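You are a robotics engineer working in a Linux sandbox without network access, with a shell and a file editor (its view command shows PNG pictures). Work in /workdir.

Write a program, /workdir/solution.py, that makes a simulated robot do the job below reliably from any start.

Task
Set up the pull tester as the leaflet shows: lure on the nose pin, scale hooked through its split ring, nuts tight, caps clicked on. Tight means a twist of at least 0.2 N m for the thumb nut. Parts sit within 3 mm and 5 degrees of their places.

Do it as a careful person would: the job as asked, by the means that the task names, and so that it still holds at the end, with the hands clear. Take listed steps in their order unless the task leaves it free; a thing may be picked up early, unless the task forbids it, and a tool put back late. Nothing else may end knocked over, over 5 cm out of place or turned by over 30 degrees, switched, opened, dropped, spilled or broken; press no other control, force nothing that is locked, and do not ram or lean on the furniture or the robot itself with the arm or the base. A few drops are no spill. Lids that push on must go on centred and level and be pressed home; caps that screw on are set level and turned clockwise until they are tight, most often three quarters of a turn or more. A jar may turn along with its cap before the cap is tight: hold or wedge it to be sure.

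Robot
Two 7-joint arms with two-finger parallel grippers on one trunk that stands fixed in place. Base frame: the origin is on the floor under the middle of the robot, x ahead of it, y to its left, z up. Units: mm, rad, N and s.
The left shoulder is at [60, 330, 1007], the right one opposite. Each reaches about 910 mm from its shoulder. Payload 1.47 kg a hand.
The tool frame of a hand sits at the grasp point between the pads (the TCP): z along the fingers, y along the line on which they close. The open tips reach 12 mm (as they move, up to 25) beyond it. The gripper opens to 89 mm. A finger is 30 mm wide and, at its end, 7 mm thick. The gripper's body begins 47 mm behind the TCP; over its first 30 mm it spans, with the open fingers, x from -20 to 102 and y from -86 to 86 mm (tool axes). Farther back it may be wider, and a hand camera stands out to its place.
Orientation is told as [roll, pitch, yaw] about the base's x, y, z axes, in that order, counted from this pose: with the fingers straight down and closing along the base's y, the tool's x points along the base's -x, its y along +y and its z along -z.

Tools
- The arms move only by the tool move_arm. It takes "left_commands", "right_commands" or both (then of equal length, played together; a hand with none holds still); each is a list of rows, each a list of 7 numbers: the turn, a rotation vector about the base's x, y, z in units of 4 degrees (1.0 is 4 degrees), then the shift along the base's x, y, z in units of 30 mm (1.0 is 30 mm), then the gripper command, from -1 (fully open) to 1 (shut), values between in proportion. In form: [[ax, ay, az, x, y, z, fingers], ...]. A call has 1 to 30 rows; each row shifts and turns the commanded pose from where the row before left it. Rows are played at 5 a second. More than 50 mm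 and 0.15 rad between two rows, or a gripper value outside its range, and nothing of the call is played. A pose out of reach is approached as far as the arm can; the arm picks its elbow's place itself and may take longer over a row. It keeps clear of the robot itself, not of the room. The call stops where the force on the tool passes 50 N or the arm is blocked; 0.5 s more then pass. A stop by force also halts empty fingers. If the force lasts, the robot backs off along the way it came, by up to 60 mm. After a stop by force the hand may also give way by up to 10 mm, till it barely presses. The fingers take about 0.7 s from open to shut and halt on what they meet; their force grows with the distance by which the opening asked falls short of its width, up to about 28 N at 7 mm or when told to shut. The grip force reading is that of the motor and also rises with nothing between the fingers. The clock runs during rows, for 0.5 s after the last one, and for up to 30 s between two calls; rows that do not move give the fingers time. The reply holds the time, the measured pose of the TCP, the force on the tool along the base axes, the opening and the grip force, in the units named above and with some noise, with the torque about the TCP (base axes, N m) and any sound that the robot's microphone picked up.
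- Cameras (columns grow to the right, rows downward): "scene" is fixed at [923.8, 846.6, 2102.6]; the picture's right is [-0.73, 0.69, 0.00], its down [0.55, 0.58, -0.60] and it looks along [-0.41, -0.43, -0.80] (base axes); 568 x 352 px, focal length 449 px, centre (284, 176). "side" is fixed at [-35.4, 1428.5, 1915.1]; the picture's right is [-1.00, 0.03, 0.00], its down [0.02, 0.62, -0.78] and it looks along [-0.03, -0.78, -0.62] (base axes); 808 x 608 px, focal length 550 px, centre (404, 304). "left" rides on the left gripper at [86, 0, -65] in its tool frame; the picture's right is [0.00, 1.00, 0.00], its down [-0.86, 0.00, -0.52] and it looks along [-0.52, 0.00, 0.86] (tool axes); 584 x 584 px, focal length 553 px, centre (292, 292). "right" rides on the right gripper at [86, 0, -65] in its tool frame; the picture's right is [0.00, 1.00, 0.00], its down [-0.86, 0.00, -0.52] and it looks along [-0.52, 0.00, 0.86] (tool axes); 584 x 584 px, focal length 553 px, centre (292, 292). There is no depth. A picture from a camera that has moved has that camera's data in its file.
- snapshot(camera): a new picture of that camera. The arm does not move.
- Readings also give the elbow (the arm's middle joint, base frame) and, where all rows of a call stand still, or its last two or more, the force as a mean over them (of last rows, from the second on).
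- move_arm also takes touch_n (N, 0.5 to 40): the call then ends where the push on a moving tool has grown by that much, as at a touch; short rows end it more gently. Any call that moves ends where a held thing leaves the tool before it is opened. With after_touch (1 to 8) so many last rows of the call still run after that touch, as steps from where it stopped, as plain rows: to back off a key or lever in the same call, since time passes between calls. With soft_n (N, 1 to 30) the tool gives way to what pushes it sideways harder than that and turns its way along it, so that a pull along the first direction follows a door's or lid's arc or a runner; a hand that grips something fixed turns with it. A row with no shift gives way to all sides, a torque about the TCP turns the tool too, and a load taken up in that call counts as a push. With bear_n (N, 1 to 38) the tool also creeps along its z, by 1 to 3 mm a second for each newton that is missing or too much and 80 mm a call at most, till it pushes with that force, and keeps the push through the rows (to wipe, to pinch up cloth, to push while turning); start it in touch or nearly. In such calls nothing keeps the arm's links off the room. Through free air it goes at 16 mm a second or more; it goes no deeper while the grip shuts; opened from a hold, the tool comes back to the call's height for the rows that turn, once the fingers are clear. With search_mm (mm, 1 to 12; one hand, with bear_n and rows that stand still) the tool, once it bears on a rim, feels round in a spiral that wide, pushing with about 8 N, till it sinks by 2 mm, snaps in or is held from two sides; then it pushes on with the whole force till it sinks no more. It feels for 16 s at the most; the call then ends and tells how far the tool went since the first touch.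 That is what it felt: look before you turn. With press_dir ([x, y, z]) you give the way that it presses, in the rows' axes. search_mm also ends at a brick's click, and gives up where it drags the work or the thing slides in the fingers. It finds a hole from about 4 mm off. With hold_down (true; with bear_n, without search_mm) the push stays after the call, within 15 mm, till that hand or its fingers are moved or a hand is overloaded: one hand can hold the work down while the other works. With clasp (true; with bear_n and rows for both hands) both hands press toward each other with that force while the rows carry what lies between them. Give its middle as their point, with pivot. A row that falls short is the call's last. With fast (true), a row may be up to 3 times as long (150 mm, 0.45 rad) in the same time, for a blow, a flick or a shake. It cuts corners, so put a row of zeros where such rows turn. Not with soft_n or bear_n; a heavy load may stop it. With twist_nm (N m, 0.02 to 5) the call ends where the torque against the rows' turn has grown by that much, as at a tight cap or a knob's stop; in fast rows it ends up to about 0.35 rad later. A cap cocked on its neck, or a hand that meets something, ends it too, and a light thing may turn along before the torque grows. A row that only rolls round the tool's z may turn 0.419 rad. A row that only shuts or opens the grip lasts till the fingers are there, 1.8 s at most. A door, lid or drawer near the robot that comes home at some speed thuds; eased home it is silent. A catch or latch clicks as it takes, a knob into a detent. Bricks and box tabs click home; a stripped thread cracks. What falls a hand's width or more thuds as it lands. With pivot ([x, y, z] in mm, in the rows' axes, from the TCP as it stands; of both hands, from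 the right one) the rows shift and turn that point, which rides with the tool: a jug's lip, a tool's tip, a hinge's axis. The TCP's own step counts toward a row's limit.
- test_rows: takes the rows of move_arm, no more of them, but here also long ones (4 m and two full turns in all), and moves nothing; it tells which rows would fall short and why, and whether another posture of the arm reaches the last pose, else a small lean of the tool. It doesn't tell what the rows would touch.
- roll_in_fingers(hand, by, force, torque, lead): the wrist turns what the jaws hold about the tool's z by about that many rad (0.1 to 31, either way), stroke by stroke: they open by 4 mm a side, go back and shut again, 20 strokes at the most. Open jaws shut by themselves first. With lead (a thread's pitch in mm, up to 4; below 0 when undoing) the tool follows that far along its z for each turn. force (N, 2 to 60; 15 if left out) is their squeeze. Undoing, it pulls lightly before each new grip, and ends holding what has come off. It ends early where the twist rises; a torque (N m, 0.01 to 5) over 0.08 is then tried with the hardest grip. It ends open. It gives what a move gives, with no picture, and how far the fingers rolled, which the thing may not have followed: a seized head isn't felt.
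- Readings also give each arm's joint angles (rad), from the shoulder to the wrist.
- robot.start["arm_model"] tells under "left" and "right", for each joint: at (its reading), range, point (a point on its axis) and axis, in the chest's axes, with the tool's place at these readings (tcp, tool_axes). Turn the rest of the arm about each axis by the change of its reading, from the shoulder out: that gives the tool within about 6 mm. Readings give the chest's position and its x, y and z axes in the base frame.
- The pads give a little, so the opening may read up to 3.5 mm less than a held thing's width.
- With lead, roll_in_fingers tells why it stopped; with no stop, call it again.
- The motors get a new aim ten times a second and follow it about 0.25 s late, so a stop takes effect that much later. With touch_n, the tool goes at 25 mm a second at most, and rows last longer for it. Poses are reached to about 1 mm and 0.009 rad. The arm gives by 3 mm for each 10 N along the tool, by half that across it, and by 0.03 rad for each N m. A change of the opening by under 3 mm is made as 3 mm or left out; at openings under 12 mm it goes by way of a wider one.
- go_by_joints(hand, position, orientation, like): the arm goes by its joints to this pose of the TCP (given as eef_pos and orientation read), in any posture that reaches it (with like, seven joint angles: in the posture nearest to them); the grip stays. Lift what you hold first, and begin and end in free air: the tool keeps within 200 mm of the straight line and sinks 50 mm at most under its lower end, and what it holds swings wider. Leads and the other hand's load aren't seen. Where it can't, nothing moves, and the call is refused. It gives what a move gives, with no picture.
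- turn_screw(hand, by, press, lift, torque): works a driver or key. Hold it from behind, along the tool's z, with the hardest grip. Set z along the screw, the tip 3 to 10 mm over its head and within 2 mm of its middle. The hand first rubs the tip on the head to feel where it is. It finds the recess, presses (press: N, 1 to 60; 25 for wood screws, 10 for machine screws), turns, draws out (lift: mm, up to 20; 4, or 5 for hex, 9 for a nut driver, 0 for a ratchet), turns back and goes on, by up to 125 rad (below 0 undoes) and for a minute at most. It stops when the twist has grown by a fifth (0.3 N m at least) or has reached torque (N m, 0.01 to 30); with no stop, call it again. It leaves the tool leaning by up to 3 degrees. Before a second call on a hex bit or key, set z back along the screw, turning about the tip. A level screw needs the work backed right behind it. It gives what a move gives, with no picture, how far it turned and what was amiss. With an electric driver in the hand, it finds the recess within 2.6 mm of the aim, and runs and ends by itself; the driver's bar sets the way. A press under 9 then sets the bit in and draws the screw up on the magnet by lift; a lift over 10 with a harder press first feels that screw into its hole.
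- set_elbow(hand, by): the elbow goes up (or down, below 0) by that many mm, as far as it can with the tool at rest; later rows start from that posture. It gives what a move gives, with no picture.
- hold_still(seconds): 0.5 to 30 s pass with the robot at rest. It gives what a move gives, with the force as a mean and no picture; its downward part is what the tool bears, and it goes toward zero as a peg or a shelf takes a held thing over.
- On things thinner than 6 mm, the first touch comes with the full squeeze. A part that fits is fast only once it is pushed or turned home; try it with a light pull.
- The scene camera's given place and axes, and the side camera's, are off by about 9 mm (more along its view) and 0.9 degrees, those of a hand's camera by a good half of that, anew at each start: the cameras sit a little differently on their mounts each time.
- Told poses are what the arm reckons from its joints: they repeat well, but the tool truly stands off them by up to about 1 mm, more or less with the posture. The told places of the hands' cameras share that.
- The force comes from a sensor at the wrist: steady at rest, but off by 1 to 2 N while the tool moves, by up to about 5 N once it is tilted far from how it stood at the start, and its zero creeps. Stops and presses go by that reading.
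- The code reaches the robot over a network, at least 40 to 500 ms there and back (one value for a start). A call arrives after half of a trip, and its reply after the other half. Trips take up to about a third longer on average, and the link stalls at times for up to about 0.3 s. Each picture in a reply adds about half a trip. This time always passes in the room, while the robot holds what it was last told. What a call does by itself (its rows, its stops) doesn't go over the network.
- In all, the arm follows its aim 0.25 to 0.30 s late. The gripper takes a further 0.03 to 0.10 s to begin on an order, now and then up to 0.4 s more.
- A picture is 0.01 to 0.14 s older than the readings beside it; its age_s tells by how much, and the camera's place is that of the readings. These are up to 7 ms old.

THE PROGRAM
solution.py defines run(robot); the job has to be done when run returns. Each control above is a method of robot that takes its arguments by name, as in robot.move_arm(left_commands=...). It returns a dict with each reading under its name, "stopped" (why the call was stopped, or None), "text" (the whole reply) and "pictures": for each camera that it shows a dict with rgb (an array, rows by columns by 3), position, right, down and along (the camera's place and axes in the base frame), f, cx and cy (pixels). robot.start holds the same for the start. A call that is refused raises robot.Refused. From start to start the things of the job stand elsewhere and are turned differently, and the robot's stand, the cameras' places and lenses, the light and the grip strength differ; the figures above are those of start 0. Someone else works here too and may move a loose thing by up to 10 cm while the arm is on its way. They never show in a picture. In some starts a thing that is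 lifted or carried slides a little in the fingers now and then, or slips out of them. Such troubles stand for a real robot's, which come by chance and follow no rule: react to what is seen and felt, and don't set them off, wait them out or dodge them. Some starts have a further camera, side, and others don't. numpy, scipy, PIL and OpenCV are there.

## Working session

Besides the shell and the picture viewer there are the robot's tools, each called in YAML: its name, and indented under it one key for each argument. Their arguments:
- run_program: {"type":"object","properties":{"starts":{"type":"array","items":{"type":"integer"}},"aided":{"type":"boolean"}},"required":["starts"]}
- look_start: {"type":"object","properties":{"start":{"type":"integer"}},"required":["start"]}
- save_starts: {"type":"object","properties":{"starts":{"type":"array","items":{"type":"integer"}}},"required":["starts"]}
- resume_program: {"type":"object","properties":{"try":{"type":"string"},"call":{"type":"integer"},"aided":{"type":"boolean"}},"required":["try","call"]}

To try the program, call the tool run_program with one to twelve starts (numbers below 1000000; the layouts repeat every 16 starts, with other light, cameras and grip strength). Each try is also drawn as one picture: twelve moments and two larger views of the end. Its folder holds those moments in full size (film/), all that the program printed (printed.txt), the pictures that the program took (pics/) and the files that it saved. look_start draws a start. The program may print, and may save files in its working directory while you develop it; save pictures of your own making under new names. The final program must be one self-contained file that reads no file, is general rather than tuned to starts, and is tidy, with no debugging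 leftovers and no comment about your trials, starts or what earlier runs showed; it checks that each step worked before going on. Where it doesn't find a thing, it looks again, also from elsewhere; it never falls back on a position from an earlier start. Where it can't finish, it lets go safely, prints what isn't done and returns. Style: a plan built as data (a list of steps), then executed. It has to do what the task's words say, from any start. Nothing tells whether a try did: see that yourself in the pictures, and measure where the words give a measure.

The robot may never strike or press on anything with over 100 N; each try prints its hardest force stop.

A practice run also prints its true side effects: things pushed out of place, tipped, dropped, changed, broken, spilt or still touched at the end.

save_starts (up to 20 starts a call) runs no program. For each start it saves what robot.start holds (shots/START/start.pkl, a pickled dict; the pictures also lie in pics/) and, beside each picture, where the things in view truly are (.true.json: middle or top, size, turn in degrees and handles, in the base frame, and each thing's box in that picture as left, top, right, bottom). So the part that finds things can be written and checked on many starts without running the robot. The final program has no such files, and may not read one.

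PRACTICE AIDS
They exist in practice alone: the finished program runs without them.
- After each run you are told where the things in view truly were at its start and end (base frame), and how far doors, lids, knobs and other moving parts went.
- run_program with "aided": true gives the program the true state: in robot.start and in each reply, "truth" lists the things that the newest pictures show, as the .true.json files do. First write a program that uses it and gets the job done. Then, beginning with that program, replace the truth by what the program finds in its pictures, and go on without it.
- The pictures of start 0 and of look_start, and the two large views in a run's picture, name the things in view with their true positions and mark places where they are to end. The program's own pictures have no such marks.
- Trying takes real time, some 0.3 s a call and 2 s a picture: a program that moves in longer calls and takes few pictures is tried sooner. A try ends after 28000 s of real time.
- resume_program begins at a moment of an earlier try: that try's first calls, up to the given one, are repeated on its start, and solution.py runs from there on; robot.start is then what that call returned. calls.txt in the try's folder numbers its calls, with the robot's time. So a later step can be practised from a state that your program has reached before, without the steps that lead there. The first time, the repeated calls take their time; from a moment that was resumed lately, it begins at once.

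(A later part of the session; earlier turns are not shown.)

run_program:
  starts: [0,8,5,12,14,11]
  aided: true

```text
start 0: the program ran to its end; ended at 864 s after 462 calls; force stops 0; side effects: none; picture: runs/013_start0/film.png
truly, at the start (base frame, mm): lure cradle middle [755.0, 275.0, 758.0], turned -90.0 degrees; striped pike lure middle [576.0, 291.0, 759.0], turned -139.0 degrees; clamp bridge middle [595.0, 165.0, 763.0], turned 72.0 degrees; pull lever middle [559.0, -9.0, 767.0], turned -166.0 degrees; brass spring scale middle [710.0, -352.0, 757.0], turned -85.0 degrees; grooved guard post middle [625.0, -10.0, 780.0], turned -90.0 degrees; grooved guard post middle [675.0, -161.0, 780.0], turned -85.0 degrees; amber guard middle [620.0, -155.0, 781.0], turned -90.0 degrees; thumb nut middle [663.0, 309.0, 757.0], turned -102.0 degrees; thumb nut middle [739.0, 356.0, 747.0], turned 77.0 degrees; pivot cap middle [609.0, -390.0, 748.0], turned 109.0 degrees; peg cap middle [585.0, -317.0, 758.0], turned 163.0 degrees
truly, at the end (base frame, mm): lure cradle middle [755.0, 101.0, 772.0], turned -91.0 degrees; striped pike lure middle [756.0, 96.0, 785.0], turned -90.0 degrees; clamp bridge middle [595.0, 165.0, 763.0], turned 72.0 degrees; pull lever middle [729.0, -139.0, 785.0], turned -87.0 degrees; brass spring scale middle [755.0, -53.0, 788.0], turned -90.0 degrees; grooved guard post middle [719.0, 53.0, 794.0], turned -90.0 degrees; grooved guard post middle [719.0, -22.0, 794.0], turned 90.0 degrees; amber guard middle [719.0, 16.0, 809.0], turned -90.0 degrees; thumb nut middle [663.0, 309.0, 757.0], turned -102.0 degrees; thumb nut middle [739.0, 356.0, 747.0], turned 77.0 degrees; pivot cap middle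 [785.0, -137.0, 785.0], turned -149.0 degrees; peg cap middle [755.0, -138.0, 804.0], turned 98.0 degrees
left post: the left post does not go into its place
left post: the left post does not go into its place
The pull tester is set up.

start 8: the program ran to its end; ended at 1137 s after 602 calls; force stops 0; side effects: none; picture: runs/013_start8/film.png
truly, at the start (base frame, mm): lure cradle middle [705.0, 325.0, 758.0], turned -90.0 degrees; striped pike lure middle [620.0, 143.0, 759.0], turned -95.0 degrees; clamp bridge middle [648.0, 462.0, 753.0], turned -95.0 degrees; pull lever middle [660.0, -227.0, 771.0], turned 0.0 degrees; brass spring scale middle [730.0, -236.0, 766.0], turned -90.0 degrees; grooved guard post middle [575.0, 40.0, 780.0], turned -90.0 degrees; grooved guard post middle [671.0, -329.0, 780.0], turned -172.0 degrees; amber guard middle [570.0, -105.0, 781.0], turned -90.0 degrees; thumb nut middle [493.0, 78.0, 747.0], turned 56.0 degrees; thumb nut middle [572.0, 337.0, 757.0], turned -61.0 degrees; pivot cap middle [793.0, -299.0, 748.0], turned 82.0 degrees; peg cap middle [514.0, 35.0, 748.0], turned 136.0 degrees; tester board middle [645.0, 20.0, 751.0], turned -90.0 degrees; pull tester bed middle [705.0, 43.0, 782.0], turned -90.0 degrees
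truly, at the end (base frame, mm): lure cradle middle [705.0, 150.0, 772.0], turned -90.0 degrees; striped pike lure middle [704.0, 148.0, 785.0], turned -90.0 degrees; clamp bridge middle [648.0, 462.0, 753.0], turned -95.0 degrees; pull lever middle [679.0, -87.0, 785.0], turned -90.0 degrees; brass spring scale middle [705.0, -2.0, 788.0], turned -89.0 degrees; grooved guard post middle [669.0, 102.0, 794.0], turned -90.0 degrees; grooved guard post middle [592.0, 0.0, 758.0], turned 60.0 degrees; amber guard middle [570.0, -105.0, 781.0], turned -90.0 degrees; thumb nut middle [493.0, 78.0, 747.0], turned 56.0 degrees; thumb nut middle [572.0, 337.0, 757.0], turned -61.0 degrees; pivot cap middle [634.0, 62.0, 758.0], turned -29.0 degrees; peg cap middle [705.0, -87.0, 804.0], turned 18.0 degrees
cradle: the cradle slipped out of the fingers
cradle: the cradle slipped out of the fingers
lure: the lure slipped out of the fingers
pivot cap: the pivot cap slipped out of the fingers
pivot cap: the pivot cap slipped out of the fingers
pivot cap: the hand met something on its way
left post: the left post does not go into its place
Stopped: dev: time.
Not done: right post, guard

start 5: the program ran to its end; ended at 1117 s after 533 calls; force stops 0; side effects: none; picture: runs/013_start5/film.png
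truly, at the start (base frame, mm): lure cradle middle [705.0, 375.0, 758.0], turned -90.0 degrees; striped pike lure middle [600.0, 212.0, 759.0], turned -90.0 degrees; clamp bridge middle [690.0, 306.0, 763.0], turned -90.0 degrees; pull lever middle [660.0, -176.0, 771.0], turned 0.0 degrees; brass spring scale middle [667.0, -309.0, 754.0], turned 7.0 degrees; grooved guard post middle [575.0, 90.0, 780.0], turned -90.0 degrees; grooved guard post middle [499.0, 28.0, 770.0], turned -18.0 degrees; amber guard middle [570.0, -55.0, 781.0], turned -90.0 degrees; thumb nut middle [621.0, 347.0, 757.0], turned -103.0 degrees; thumb nut middle [546.0, 250.0, 757.0], turned -123.0 degrees; pivot cap middle [787.0, -188.0, 748.0], turned -96.0 degrees; peg cap middle [489.0, -91.0, 748.0], turned -130.0 degrees
truly, at the end (base frame, mm): lure cradle middle [705.0, 199.0, 772.0], turned -91.0 degrees; striped pike lure middle [711.0, 195.0, 785.0], turned -85.0 degrees; clamp bridge middle [691.0, 306.0, 763.0], turned -90.0 degrees; pull lever middle [681.0, -43.0, 794.0], turned -87.0 degrees; brass spring scale middle [710.0, 44.0, 795.0], turned -94.0 degrees; grooved guard post middle [668.0, 151.0, 794.0], turned -91.0 degrees; grooved guard post middle [668.0, 78.0, 794.0], turned 89.0 degrees; amber guard middle [571.0, -55.0, 781.0], turned -90.0 degrees; thumb nut middle [622.0, 347.0, 757.0], turned -103.0 degrees; thumb nut middle [547.0, 250.0, 757.0], turned -123.0 degrees
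peg cap: the hand met something on its way
peg cap: the peg cap is no longer where it was
peg cap: the fingers did not get round the peg cap
left post: the left post does not go into its place
Stopped: dev: time.
Not done: guard

start 12: the program ran to its end; ended at 1122 s after 625 calls; force stops 0; side effects: none; picture: runs/013_start12/film.png
truly, at the start (base frame, mm): lure cradle middle [755.0, 425.0, 758.0], turned -90.0 degrees; striped pike lure middle [595.0, 281.0, 759.0], turned 58.0 degrees; clamp bridge middle [650.0, 468.0, 760.0], turned 164.0 degrees; pull lever middle [698.0, -124.0, 771.0], turned -25.0 degrees; brass spring scale middle [821.0, -219.0, 761.0], turned 124.0 degrees; grooved guard post middle [625.0, 140.0, 780.0], turned -90.0 degrees; grooved guard post middle [555.0, -264.0, 748.0], turned 37.0 degrees; amber guard middle [620.0, -5.0, 781.0], turned -90.0 degrees; thumb nut middle [560.0, 116.0, 747.0], turned -47.0 degrees; thumb nut middle [558.0, 445.0, 747.0], turned 137.0 degrees; pivot cap middle [666.0, 162.0, 758.0], turned -84.0 degrees; peg cap middle [531.0, 20.0, 748.0], turned 45.0 degrees; tester board middle [695.0, 120.0, 751.0], turned -90.0 degrees; pull tester bed middle [755.0, 143.0, 782.0], turned -90.0 degrees
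truly, at the end (base frame, mm): lure cradle middle [755.0, 249.0, 772.0], turned -91.0 degrees; striped pike lure middle [758.0, 241.0, 785.0], turned -95.0 degrees; clamp bridge middle [650.0, 467.0, 760.0], turned 165.0 degrees; pull lever middle [731.0, 8.0, 794.0], turned -86.0 degrees; brass spring scale middle [755.0, 94.0, 792.0], turned -88.0 degrees; grooved guard post middle [719.0, 201.0, 794.0], turned -91.0 degrees; grooved guard post middle [718.0, 127.0, 794.0], turned 89.0 degrees; amber guard middle [622.0, -11.0, 781.0], turned -91.0 degrees; thumb nut middle [560.0, 116.0, 747.0], turned -47.0 degrees; thumb nut middle [558.0, 445.0, 747.0], turned 137.0 degrees; pivot cap middle [781.0, 12.0, 807.0], turned 8.0 degrees; peg cap middle [751.0, 10.0, 821.0], turned 114.0 degrees
peg cap: the hand met something on its way
peg cap: the peg cap is no longer where it was
left post: the left post does not go into its place
guard: the guard does not go into its place
The pull tester is set up.

start 14: the program ran to its end; ended at 1142 s after 582 calls; force stops 0; side effects: none; picture: runs/013_start14/film.png
truly, at the start (base frame, mm): lure cradle middle [705.0, 325.0, 758.0], turned -90.0 degrees; striped pike lure middle [507.0, 324.0, 752.0], turned -57.0 degrees; clamp bridge middle [552.0, 181.0, 763.0], turned 68.0 degrees; pull lever middle [518.0, -288.0, 770.0], turned -61.0 degrees; brass spring scale middle [678.0, -330.0, 755.0], turned -58.0 degrees; grooved guard post middle [575.0, 40.0, 780.0], turned -90.0 degrees; grooved guard post middle [607.0, -32.0, 780.0], turned 126.0 degrees; amber guard middle [570.0, -105.0, 781.0], turned -90.0 degrees; thumb nut middle [570.0, 414.0, 747.0], turned -88.0 degrees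; thumb nut middle [616.0, 91.0, 757.0], turned -149.0 degrees; pivot cap middle [477.0, -126.0, 749.0], turned -106.0 degrees; peg cap middle [795.0, -162.0, 748.0], turned -8.0 degrees; tester board middle [645.0, 20.0, 751.0], turned -90.0 degrees; pull tester bed middle [705.0, 43.0, 782.0], turned -90.0 degrees
truly, at the end (base frame, mm): lure cradle middle [706.0, 150.0, 772.0], turned -90.0 degrees; striped pike lure middle [511.0, 322.0, 749.0], turned -84.0 degrees; clamp bridge middle [553.0, 181.0, 763.0], turned 68.0 degrees; pull lever middle [679.0, -87.0, 785.0], turned -90.0 degrees; brass spring scale middle [706.0, -4.0, 788.0], turned -90.0 degrees; grooved guard post middle [669.0, 102.0, 794.0], turned -90.0 degrees; grooved guard post middle [561.0, 16.0, 758.0], turned 160.0 degrees; amber guard middle [571.0, -105.0, 781.0], turned -90.0 degrees; thumb nut middle [570.0, 414.0, 747.0], turned -88.0 degrees; thumb nut middle [617.0, 91.0, 757.0], turned -149.0 degrees; pivot cap middle [736.0, -87.0, 785.0], turned -61.0 degrees; peg cap middle [706.0, -87.0, 804.0], turned 168.0 degrees
lure: the fingers did not close on the lure
lure: no grasp takes the lure to its place
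lure: no grasp takes the lure to its place
peg cap: the fingers did not get round the peg cap
left post: the left post does not go into its place
right post: the post slipped out of the fingers
right post: the post slipped out of the fingers
Stopped: dev: time.
Not done: guard

start 11: the program ran to its end; ended at 660 s after 351 calls; force stops 0; side effects: none; picture: runs/013_start11/film.png
truly, at the start (base frame, mm): lure cradle middle [705.0, 325.0, 758.0], turned -90.0 degrees; striped pike lure middle [494.0, 28.0, 749.0], turned -97.0 degrees; clamp bridge middle [629.0, 453.0, 753.0], turned 158.0 degrees; pull lever middle [643.0, -294.0, 771.0], turned 16.0 degrees; brass spring scale middle [615.0, -49.0, 758.0], turned 87.0 degrees; grooved guard post middle [575.0, 40.0, 780.0], turned -90.0 degrees; grooved guard post middle [526.0, -179.0, 780.0], turned -130.0 degrees; amber guard middle [570.0, -105.0, 781.0], turned -90.0 degrees; thumb nut middle [559.0, 217.0, 757.0], turned -36.0 degrees; thumb nut middle [519.0, 383.0, 747.0], turned -167.0 degrees; pivot cap middle [559.0, -223.0, 758.0], turned 158.0 degrees; peg cap middle [574.0, -317.0, 758.0], turned -76.0 degrees; tester board middle [645.0, 20.0, 751.0], turned -90.0 degrees; pull tester bed middle [705.0, 43.0, 782.0], turned -90.0 degrees
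truly, at the end (base frame, mm): lure cradle middle [706.0, 150.0, 772.0], turned -90.0 degrees; striped pike lure middle [706.0, 148.0, 785.0], turned -89.0 degrees; clamp bridge middle [706.0, 150.0, 789.0], turned -90.0 degrees; pull lever middle [643.0, -294.0, 771.0], turned 16.0 degrees; brass spring scale middle [615.0, -49.0, 758.0], turned 87.0 degrees; grooved guard post middle [575.0, 40.0, 780.0], turned -90.0 degrees; grooved guard post middle [526.0, -179.0, 780.0], turned -130.0 degrees; amber guard middle [570.0, -105.0, 781.0], turned -90.0 degrees; thumb nut middle [737.0, 150.0, 809.0], turned 27.0 degrees; thumb nut middle [673.0, 150.0, 809.0], turned -158.0 degrees; pivot cap middle [559.0, -223.0, 758.0], turned 158.0 degrees; peg cap middle [574.0, -317.0, 758.0], turned -76.0 degrees
The pull tester is set up.
```

```bash
cd /workdir; ls; ls runs | tail -20; wc -l src/* dev/*.py; free -m
```

```text
data
dev
pics
runs
shots
solution.py
src
start0
tab.py
009_start10
009_start2
009_start3
009_start4
009_start6
009_start7
009_start8
009_start9
010_start0
011_start0
011_start11
011_start13
011_start8
012_start0
013_start0
013_start11
013_start12
013_start14
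013_start5
013_start8
   269 src/a_geom.py
    62 src/b2_hand.py
   185 src/b_parts.py
   196 src/c_vision.py
   367 src/d_search.py
   178 src/e_arm.py
   241 src/f_plan.py
   387 src/g_job.py
    94 dev/base.py
     3 dev/build.py
     4 dev/ed.py
    28 dev/exp_nut.py
   114 dev/fit0.py
    26 dev/g1.py
     7 dev/g2.py
    50 dev/g3.py
    17 dev/g4.py
    14 dev/g5.py
     6 dev/g6.py
    23 dev/g7.py
    16 dev/gr.py
   116 dev/hooks.py
    13 dev/k0.py
    15 dev/meas.py
    15 dev/mk.py
    14 dev/mont.py
    30 dev/off.py
    36 dev/p1.py
    93 dev/p2.py
    41 dev/rp.py
  1885 dev/sol.py
     9 dev/t1.py
    13 dev/t2.py
    27 dev/t3.py
    39 dev/t4.py
    15 dev/t5.py
    34 dev/t6.py
    19 dev/t7.py
    26 dev/t8.py
    19 dev/t9.py
     3 dev/v1.py
    10 dev/v2.py
  4759 total
               total        used        free      shared  buff/cache   available
Mem:            3984         325        3690          13         185        3658
Swap:              0           0           0
```

```bash
cd /workdir; cat src/g_job.py
```

```text
# ---------------------------------------------------------------------------
# The job
# ---------------------------------------------------------------------------

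class Step:
    """One picture of the leaflet: a part, and its place in the bed's frame.

    entry: how high over its place the part can first touch what it goes onto;
    push: the force with which it is felt into its holes and pushed home (none for parts that are only laid in);
    mates: (earlier step, point) pairs, for a part that goes onto others, however those have come to sit;
    rest: how far above its place it may come to rest, till it is screwed down (by `thread` mm) or pressed home."""

    def __init__(self, name, kind, place, turn=0.0, entry=0.0, push=0, mates=(), rest=0.0, thread=0.0):
        self.name, self.kind, self.place = name, kind, pose(place, rot(turn * EZ))
        self.entry, self.push, self.mates, self.rest, self.thread = entry, push, mates, rest, thread


PLAN = [
    Step('cradle', CRADLE, (0, STUD_Y, 0), entry=50, push=8),
    Step('lure', LURE, (0, 104, 21), entry=9),
    Step('bridge', BRIDGE, (0, STUD_Y, 12), entry=38, push=8),
    Step('far nut', NUT, (STUD_X, STUD_Y, 38), entry=12, push=8, rest=8, thread=6.4),
    Step('near nut', NUT, (-STUD_X, STUD_Y, 38), entry=12, push=8, rest=8, thread=6.4),
    Step('lever', LEVER, PIVOT, turn=0.015, entry=21.5, push=8),
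    Step('pivot cap', PIVOT_CAP, (*PIVOT[:2], 12), entry=10, push=30, rest=5),
    Step('scale', SCALE, (0, -51, 18.2), entry=17),
    Step('peg cap', PEG_CAP, (0, -130.45, 31), entry=11, push=30, rest=5, mates=[('lever', (PEG_X, 0, 0))]),
    Step('left post', POST, (SOCKET_X, SOCKET_YS[0] + 0.3, 0), entry=13, push=8),
    Step('right post', POST, (SOCKET_X, SOCKET_YS[1] - 0.3, 0), turn=PI, entry=13, push=8),
    Step('guard', GUARD, (SOCKET_X, 22, 14), entry=46, push=8,
         mates=[('left post', (0, -4, 0)), ('right post', (0, -4, 0))]),
]
STEPS = {step.name: step for step in PLAN}
SEARCH_ORDER = (CRADLE, SCALE, LEVER, BRIDGE, LURE, GUARD, POST, NUT, PEG_CAP, PIVOT_CAP)
TRIES = 12


class Job:
    def __init__(self, robot):
        readings = dict(robot.start)
        self.arms = [Arm(robot, name, readings) for name in ('left', 'right')]
        self.room, self.parts, self.refused = None, {}, robot.Refused
        self.finished = set()       # the steps whose part has been tightened or pressed home
        self.random = np.random.default_rng(0)

    # -- looking

    def ground(self, without=None):
        return Ground(self.room.table, self.room.without(without)) if self.room else Ground(TABLE_HEIGHT, [])

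    def use(self, arm):
        for other in self.arms:
            if other is not arm:
                other.park(self.ground())
        return arm

    def view_from(self, arm, T):
        if arm.opening < WIDEST:
            arm.fingers(WIDEST)
        self.use(arm).travel(T, self.ground())
        return arm.look()

    def sweep(self, shift):
        """Pictures of the whole table from above."""
        views = []
        for arm in self.arms:
            for x, y in ((620, 490), (700, 350), (620, 210), (700, 70)):
                eye = np.array([x, y * arm.side, TABLE_HEIGHT + 450]) + shift
                T = facing(eye, eye + (15, 0.1 * eye[1], -450), EX)
                if np.isfinite(arm.strain(T)):
                    views.append(self.view_from(arm, T))
        return views

    def close_views(self, target, distance, count, taken=(), arms=None, rolled=0.0, without=None):
        views = list(taken)
        for _ in range(count):
            choice = choose_view(arms or self.arms, target, distance, self.ground(), self.ground(without), views, rolled)
            views.append(self.view_from(*choice))
        return views

    def survey(self):
        """Finds board, bed and leaflet, learns how the hands' cameras sit, and finds the parts."""
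        views = []
        for shift in SWEEPS:
            views += self.sweep(shift)
            found = find_board(views)
            if found is not None:
                break
        else:
            raise Setback('the board is not to be seen')
        board, bed = Thing(BOARD, found), Thing(BED, found @ pose(BED_ON_BOARD))
        calibrate(views, [board, bed], ROUGH[:2], 1)
        for arm in self.arms:
            arm.lens.grey = board_grey([view for view in views if view.lens is arm.lens], board, bed)
        self.room = Room(board, bed)
        self.room.add_leaflet(views)
        close = []
        for arm in self.arms[::-1]:
            close += self.close_views(apply(bed.T, (0, 70 * arm.side, 5)), 245, 4, arms=[arm], rolled=3)
        calibrate(views + close, [board, bed], ROUGH + FINE, 6)
        self.room.level()
        for view in views:
            view.colours = None
        self.room.chart_table(views)
        self.gather(views)

    def missing(self):
        kinds = [step.kind for step in STEPS.values()]
        for thing in self.room.things:
            if thing.kind in kinds:
                kinds.remove(thing.kind)
        return sorted(kinds, key=SEARCH_ORDER.index)

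    def gather(self, views, middle=WORKSPACE[0], half=WORKSPACE[1]):
        """Adds the missing parts that these views show."""
        for kind in self.missing():
            thing = Search(kind, views, self.room, self.room.things).find(middle, half)
            if thing:
                self.room.things.append(thing)

    def refit_bed(self, views):
        """Follows the bed, which stands loose, and the parts on it."""
        bed = self.room.bed
        if np.mean([view.inside(view.project(apply(bed.T, bed.shape.skin))).mean() for view in views]) < 0.1:
            return
        for _ in range(8):
            before = bed.T
            fit(views, {bed: [0.8, 0.8, 0.1, 1e-4, 1e-4, 0.005]}, self.room.things, ROUGH + FINE)
            for thing in self.room.things:
                if thing.home is not None:
                    thing.T = bed.T @ thing.home
            if norm(offset(before, bed.T) * (1, 1, 1, 0, 0, 150)) < 1:
                break

    def refit(self, thing, views, middle, half):
        """Brings a part's pose up to date, and tells whether the views show it."""
        search = Search(thing.kind, views, self.room, self.room.without(thing))
        found = search.find(middle, half, [thing.T] if search.weigh(thing.T)[2] > 0.3 else [])
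        if found:
            thing.T, thing.views = found.T, views
        return bool(found)

    def inspect(self, thing):
        """Looks closely at a part and at what lies round it; a part that is no longer there is forgotten."""
        middle, distance = thing.middle, max(205, 2.5 * norm(thing.shape.hull - thing.kind.middle).max())
        views = self.close_views(middle, distance, 2, without=thing)
        self.refit_bed(views)
        if not self.refit(thing, views, middle, (50, 50)):
            views = self.close_views(middle, 330, 1, views, without=thing)
            if not self.refit(thing, views, middle, (150, 150)):
                self.room.things.remove(thing)
            return False
        for other in self.room.loose():
            if other is not thing and norm(other.middle - middle) < 130 + other.shape.radius:
                odds, _, seen = Search(other.kind, views, self.room, self.room.without(other)).weigh(other.T)
                if seen > 0.7 and (odds < 0.3 or not other.views) and not self.refit(other, views, other.middle, (40, 40)):
                    self.room.things.remove(other)
        self.gather(views, middle, (170, 170))
        return norm(thing.middle - middle) < 45

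    def locate(self, step):
        """The part for this step, seen closely just now."""
        sweeps = list(SWEEPS)
        for _ in range(8):
            if self.parts.get(step.name) not in self.room.things:
                goal = apply(self.room.bed.T, step.place[:3, 3])
                self.parts[step.name] = min((thing for thing in self.room.loose() if thing.kind is step.kind),
                                            key=lambda thing: norm(thing.middle - goal), default=None)
            if self.parts[step.name]:
                if self.inspect(self.parts[step.name]):
                    return self.parts[step.name]
            elif sweeps:
                self.gather(self.sweep(sweeps.pop(0)))
        raise Impasse(f'the {step.kind.name} is not to be found')

    def check_load(self, arm):
        """Sees where the bed is, and how the part sits in the fingers."""
        view, thing = arm.look(), arm.held
        thing.T = view.tool @ arm.grip
        thing.T = find_in_hand(view, thing, self.room.without(thing))
        self.refit_bed([view])
        arm.grip = inv(view.tool) @ thing.T
        thing.T = arm.T @ arm.grip

    # -- places

    def place(self, step, T=None):
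        """Where the part is to end; of the turns about its axis that are all the same, the one nearest to T."""
        goal = self.room.bed.T @ step.place
        if step.mates:
            meant = np.array([apply(self.room.bed.T @ STEPS[name].place, point) for name, point in step.mates])
            actual = np.array([apply(self.parts[name].T, point) for name, point in step.mates])
            if len(meant) > 1:
                goal = turned(goal, swing(meant[1] - meant[0], actual[1] - actual[0]) * EZ, goal[:3, 3])
            goal = shifted(goal, (actual - meant).mean(0) * (1, 1, 0))
        if T is not None:
            D = inv(goal) @ T
            turn, period = math.atan2(D[1, 0] - D[0, 1], D[0, 0] + D[1, 1]), 2 * PI / len(step.kind.spins)
            goal = goal @ pose(R=rot((turn if step.kind.round else round(turn / period) * period) * EZ))
        return goal

    def sits(self, thing, step, proud=0.0, slack=1.0):
        """Whether the part is in its place, or at most so many mm above it."""
        goal = self.place(step, thing.T)
        shift = thing.middle - apply(goal, thing.kind.middle)
        turn = offset(goal, thing.T)[3:] * ((1, 0.4, 1) if thing.kind is LURE else 1)
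        return norm(shift[:2]) < 2.3 * slack and -2 < shift[2] < proud + 1.5 * slack and norm(turn) < 0.07 * slack

    # -- handling

    def rise(self, arm):
        clear = shifted(arm.T, 25 * (EZ if arm.held else approach(arm.T)))
        arm.move((clear, STEADY), (arm.above(clear, self.room.table), QUICK / 2))

    def descend(self, arm, T, height):
        """Goes over a pose of the tool, and down to this height above it."""
        hover = arm.raised(T, height)
        self.use(arm).travel(arm.above(hover, self.room.table), self.ground(arm.held))
        arm.move((hover, QUICK), touch_n=6)

    def pick(self, thing, carry):
        arm, thing.T = carry.arm, carry.start
        relative = inv(carry.start) @ carry.tool
        tips = apply(carry.tool, hand_outline(carry.width, carry.width)[:16])[:, 2].min()
        self.descend(arm, shifted(carry.tool, 20 * approach(carry.tool)),
                     max(apply(thing.T, thing.shape.hull)[:, 2].max() - tips, 10))
        view = arm.look()
        if not confirm(thing, view, self.room):
            raise Setback(f'the {thing.kind.name} is no longer where it was')
        tool = thing.T @ relative
        arm.fingers(carry.width + 2 * SLACK)
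        arm.follow([(shifted(tool, 20 * approach(tool)), STEADY), (shifted(tool, 4 * approach(tool)), STEADY),
                    (tool, SLOW)], touch_n=5)
        if norm(arm.T[:3, 3] - tool[:3, 3]) > 2.5:
            raise Setback(f'the fingers did not get round the {thing.kind.name}')
        arm.fingers(0)
        if not -4 < arm.read('gripper_width') - carry.width < 2.5:
            arm.fingers(carry.width + 2 * SLACK)
            raise Setback(f'the fingers did not close on the {thing.kind.name}')
        slid = offset(np.eye(4), inv(arm.T) @ thing.T @ carry.grasp) * (1, 0, 1, 0, 1, 0)
        arm.held, arm.grip = thing, stepped(np.eye(4), slid) @ inv(carry.grasp)

    def let_go(self, arm, width):
        arm.held = None
        arm.fingers(width + 2 * SLACK)

    def set_down(self, arm, T):
        self.descend(arm, T @ inv(arm.grip), 20)
        self.check_load(arm)
        tool = T @ inv(arm.grip)
        arm.follow([(shifted(tool, 15 * EZ), STEADY), (shifted(tool, 4 * EZ), STEADY), (shifted(tool, -3 * EZ), SLOW)],
                   touch_n=3)

    def seat(self, arm, step, end):
        thing = arm.held
        self.descend(arm, end @ inv(arm.grip), step.entry + 8)
        for _ in range(4):
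            self.check_load(arm)
            tool = self.place(step, thing.T) @ inv(arm.grip)
            far_off = norm(arm.T[:2, 3] - tool[:2, 3]) > 4
            arm.move((shifted(tool, (step.entry + 5) * EZ), STEADY), touch_n=6)
            if far_off:
                continue
            heights = [(step.entry + 1.5, 2), (step.entry - 3, SLOW), (min(step.thread + 3, step.entry - 3), STEADY),
                       (step.thread - 1.5, SLOW)]
            arm.follow([(shifted(tool, height * EZ), pace) for height, pace in heights], touch_n=4)
            if step.push and arm.T[2, 3] > tool[2, 3] + max(step.rest - 1, 1):
                arm.stay(3, bear_n=8, search_mm=4, press_dir=[0, 0, -1])
            arm.stay()
            self.check_load(arm)
            if self.sits(thing, step, step.rest, 1.4):
                return
            arm.move((shifted(arm.T, (tool[2, 3] + step.entry + 8 - arm.T[2, 3]) * EZ), STEADY))
        raise Setback(f'the {step.name} does not go into its place')

    def bring(self, thing, step, doubt):
        """Carries the part to its place, or to the next stopover on the way there."""
        grasps = Grasps(step.kind)
        goal = Station(self.arms, step.kind, self.place(step), self.ground(thing), step.entry + 8)
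        leverage = norm(grasps.spot[:, :2]) / 12 * bool(step.push)
        doubts = doubt * self.random.random((len(self.arms), len(grasps.T)))
        carry = plan_carry(self.arms, thing, goal, self.room, leverage, doubts)
        arm = carry.arm
        try:
            self.pick(thing, carry)
            self.rise(arm)
            if carry.last:
                self.seat(arm, step, carry.end)
            else:
                self.set_down(arm, carry.end)
        except (Setback, self.refused):
            self.put_back(arm, carry.start)
            raise
        finally:
            self.let_go(arm, carry.width)
            self.rise(arm)

    def put_back(self, arm, T):
        """Sets down what the hand holds where it came from, or failing that, on what is under it."""
        try:
            if arm.held:
                self.rise(arm)
                self.set_down(arm, T)
        except (Setback, self.refused):
            if arm.held:
                arm.follow([(shifted(arm.T, (self.room.table - arm.T[2, 3]) * EZ), STEADY)], touch_n=4)

    def screw(self, nut, step):
        """Turns the nut down till it resists, and on till the fingers only slip over its flats."""
        place = self.place(step)
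        twister = Twister(self.arms, place, self.ground(nut))
        arm, turned_by, resisted = twister.arm, 0, False
        due = (nut.T[2, 3] - place[2, 3] + 1) / PITCH * 2 * PI + 3.5
        self.descend(arm, twister.tool(0), 35)
        try:
            arm.fingers(twister.width + 2 * SLACK)
            arm.move((twister.tool(0), STEADY), touch_n=6)
            nut.threaded = True
            while turned_by < (step.thread / PITCH + 4) * 2 * PI:
                angle, stopped = twister.stroke(2 * TIGHT if resisted else TIGHT)
                turned_by += max(angle, 1.5)
                if stopped and not resisted:
                    due, resisted = turned_by + 3.5, True
                if turned_by > due:
                    if twister.test() > TIGHT:
                        self.finished.add(step.name)
                        return
                    due, resisted = turned_by + 2 * PI, False
            raise Setback(f'the {step.name} does not get tight')
        finally:
            self.let_go(arm, twister.width)
            self.rise(arm)

    def press(self, cap, step):
        """Pushes a cap home with the ends of the shut fingers."""
        top = apply(cap.T, cap.shape.hull[:, 2].max() * EZ)
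        arm, tool = choose_push(self.arms, top, self.ground(cap))
        self.descend(arm, tool, 20)
        try:
            arm.fingers(0)
            arm.clicked = False
            arm.follow([(shifted(tool, 4 * EZ), STEADY), (shifted(tool, -6 * EZ), SLOW)], touch_n=4)
            arm.stay(12, bear_n=step.push, press_dir=[0, 0, -1])
            self.finished.add(step.name)
        finally:
            self.rise(arm)

    def carry_out(self, step):
        """Works at a step till a close look shows that it is done."""
        setbacks = 0
        for _ in range(TRIES):
            try:
                thing = self.locate(step)
                if not (thing.threaded or self.sits(thing, step, step.rest)):
                    self.finished.discard(step.name)
                    self.bring(thing, step, min(setbacks, 3))
                elif step.rest and not (step.name in self.finished and self.sits(thing, step)):
                    (self.screw if step.thread else self.press)(thing, step)
                else:
                    thing.home = inv(self.room.bed.T) @ thing.T
                    return
            except (Setback, self.refused) as setback:
                print(f'{step.name}: {setback}')
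                setbacks += 1
        raise Impasse(f'the {step.name} could not be fitted')

    def finish(self):
        for arm in self.arms:
            arm.park(self.ground())


SWEEPS = [np.array(shift, float) for shift in ((0, 0, 0), (-50, 70, -30), (30, -70, -60))]


def run(robot):
    job, left = Job(robot), list(PLAN)
    try:
        job.survey()
        while left:
            job.carry_out(left[0])
            left.pop(0)
    except (Setback, Impasse) as reason:
        print(f'Stopped: {reason}.')
    job.finish()
    print('Not done: ' + ', '.join(step.name for step in left) if left else 'The pull tester is set up.')
```

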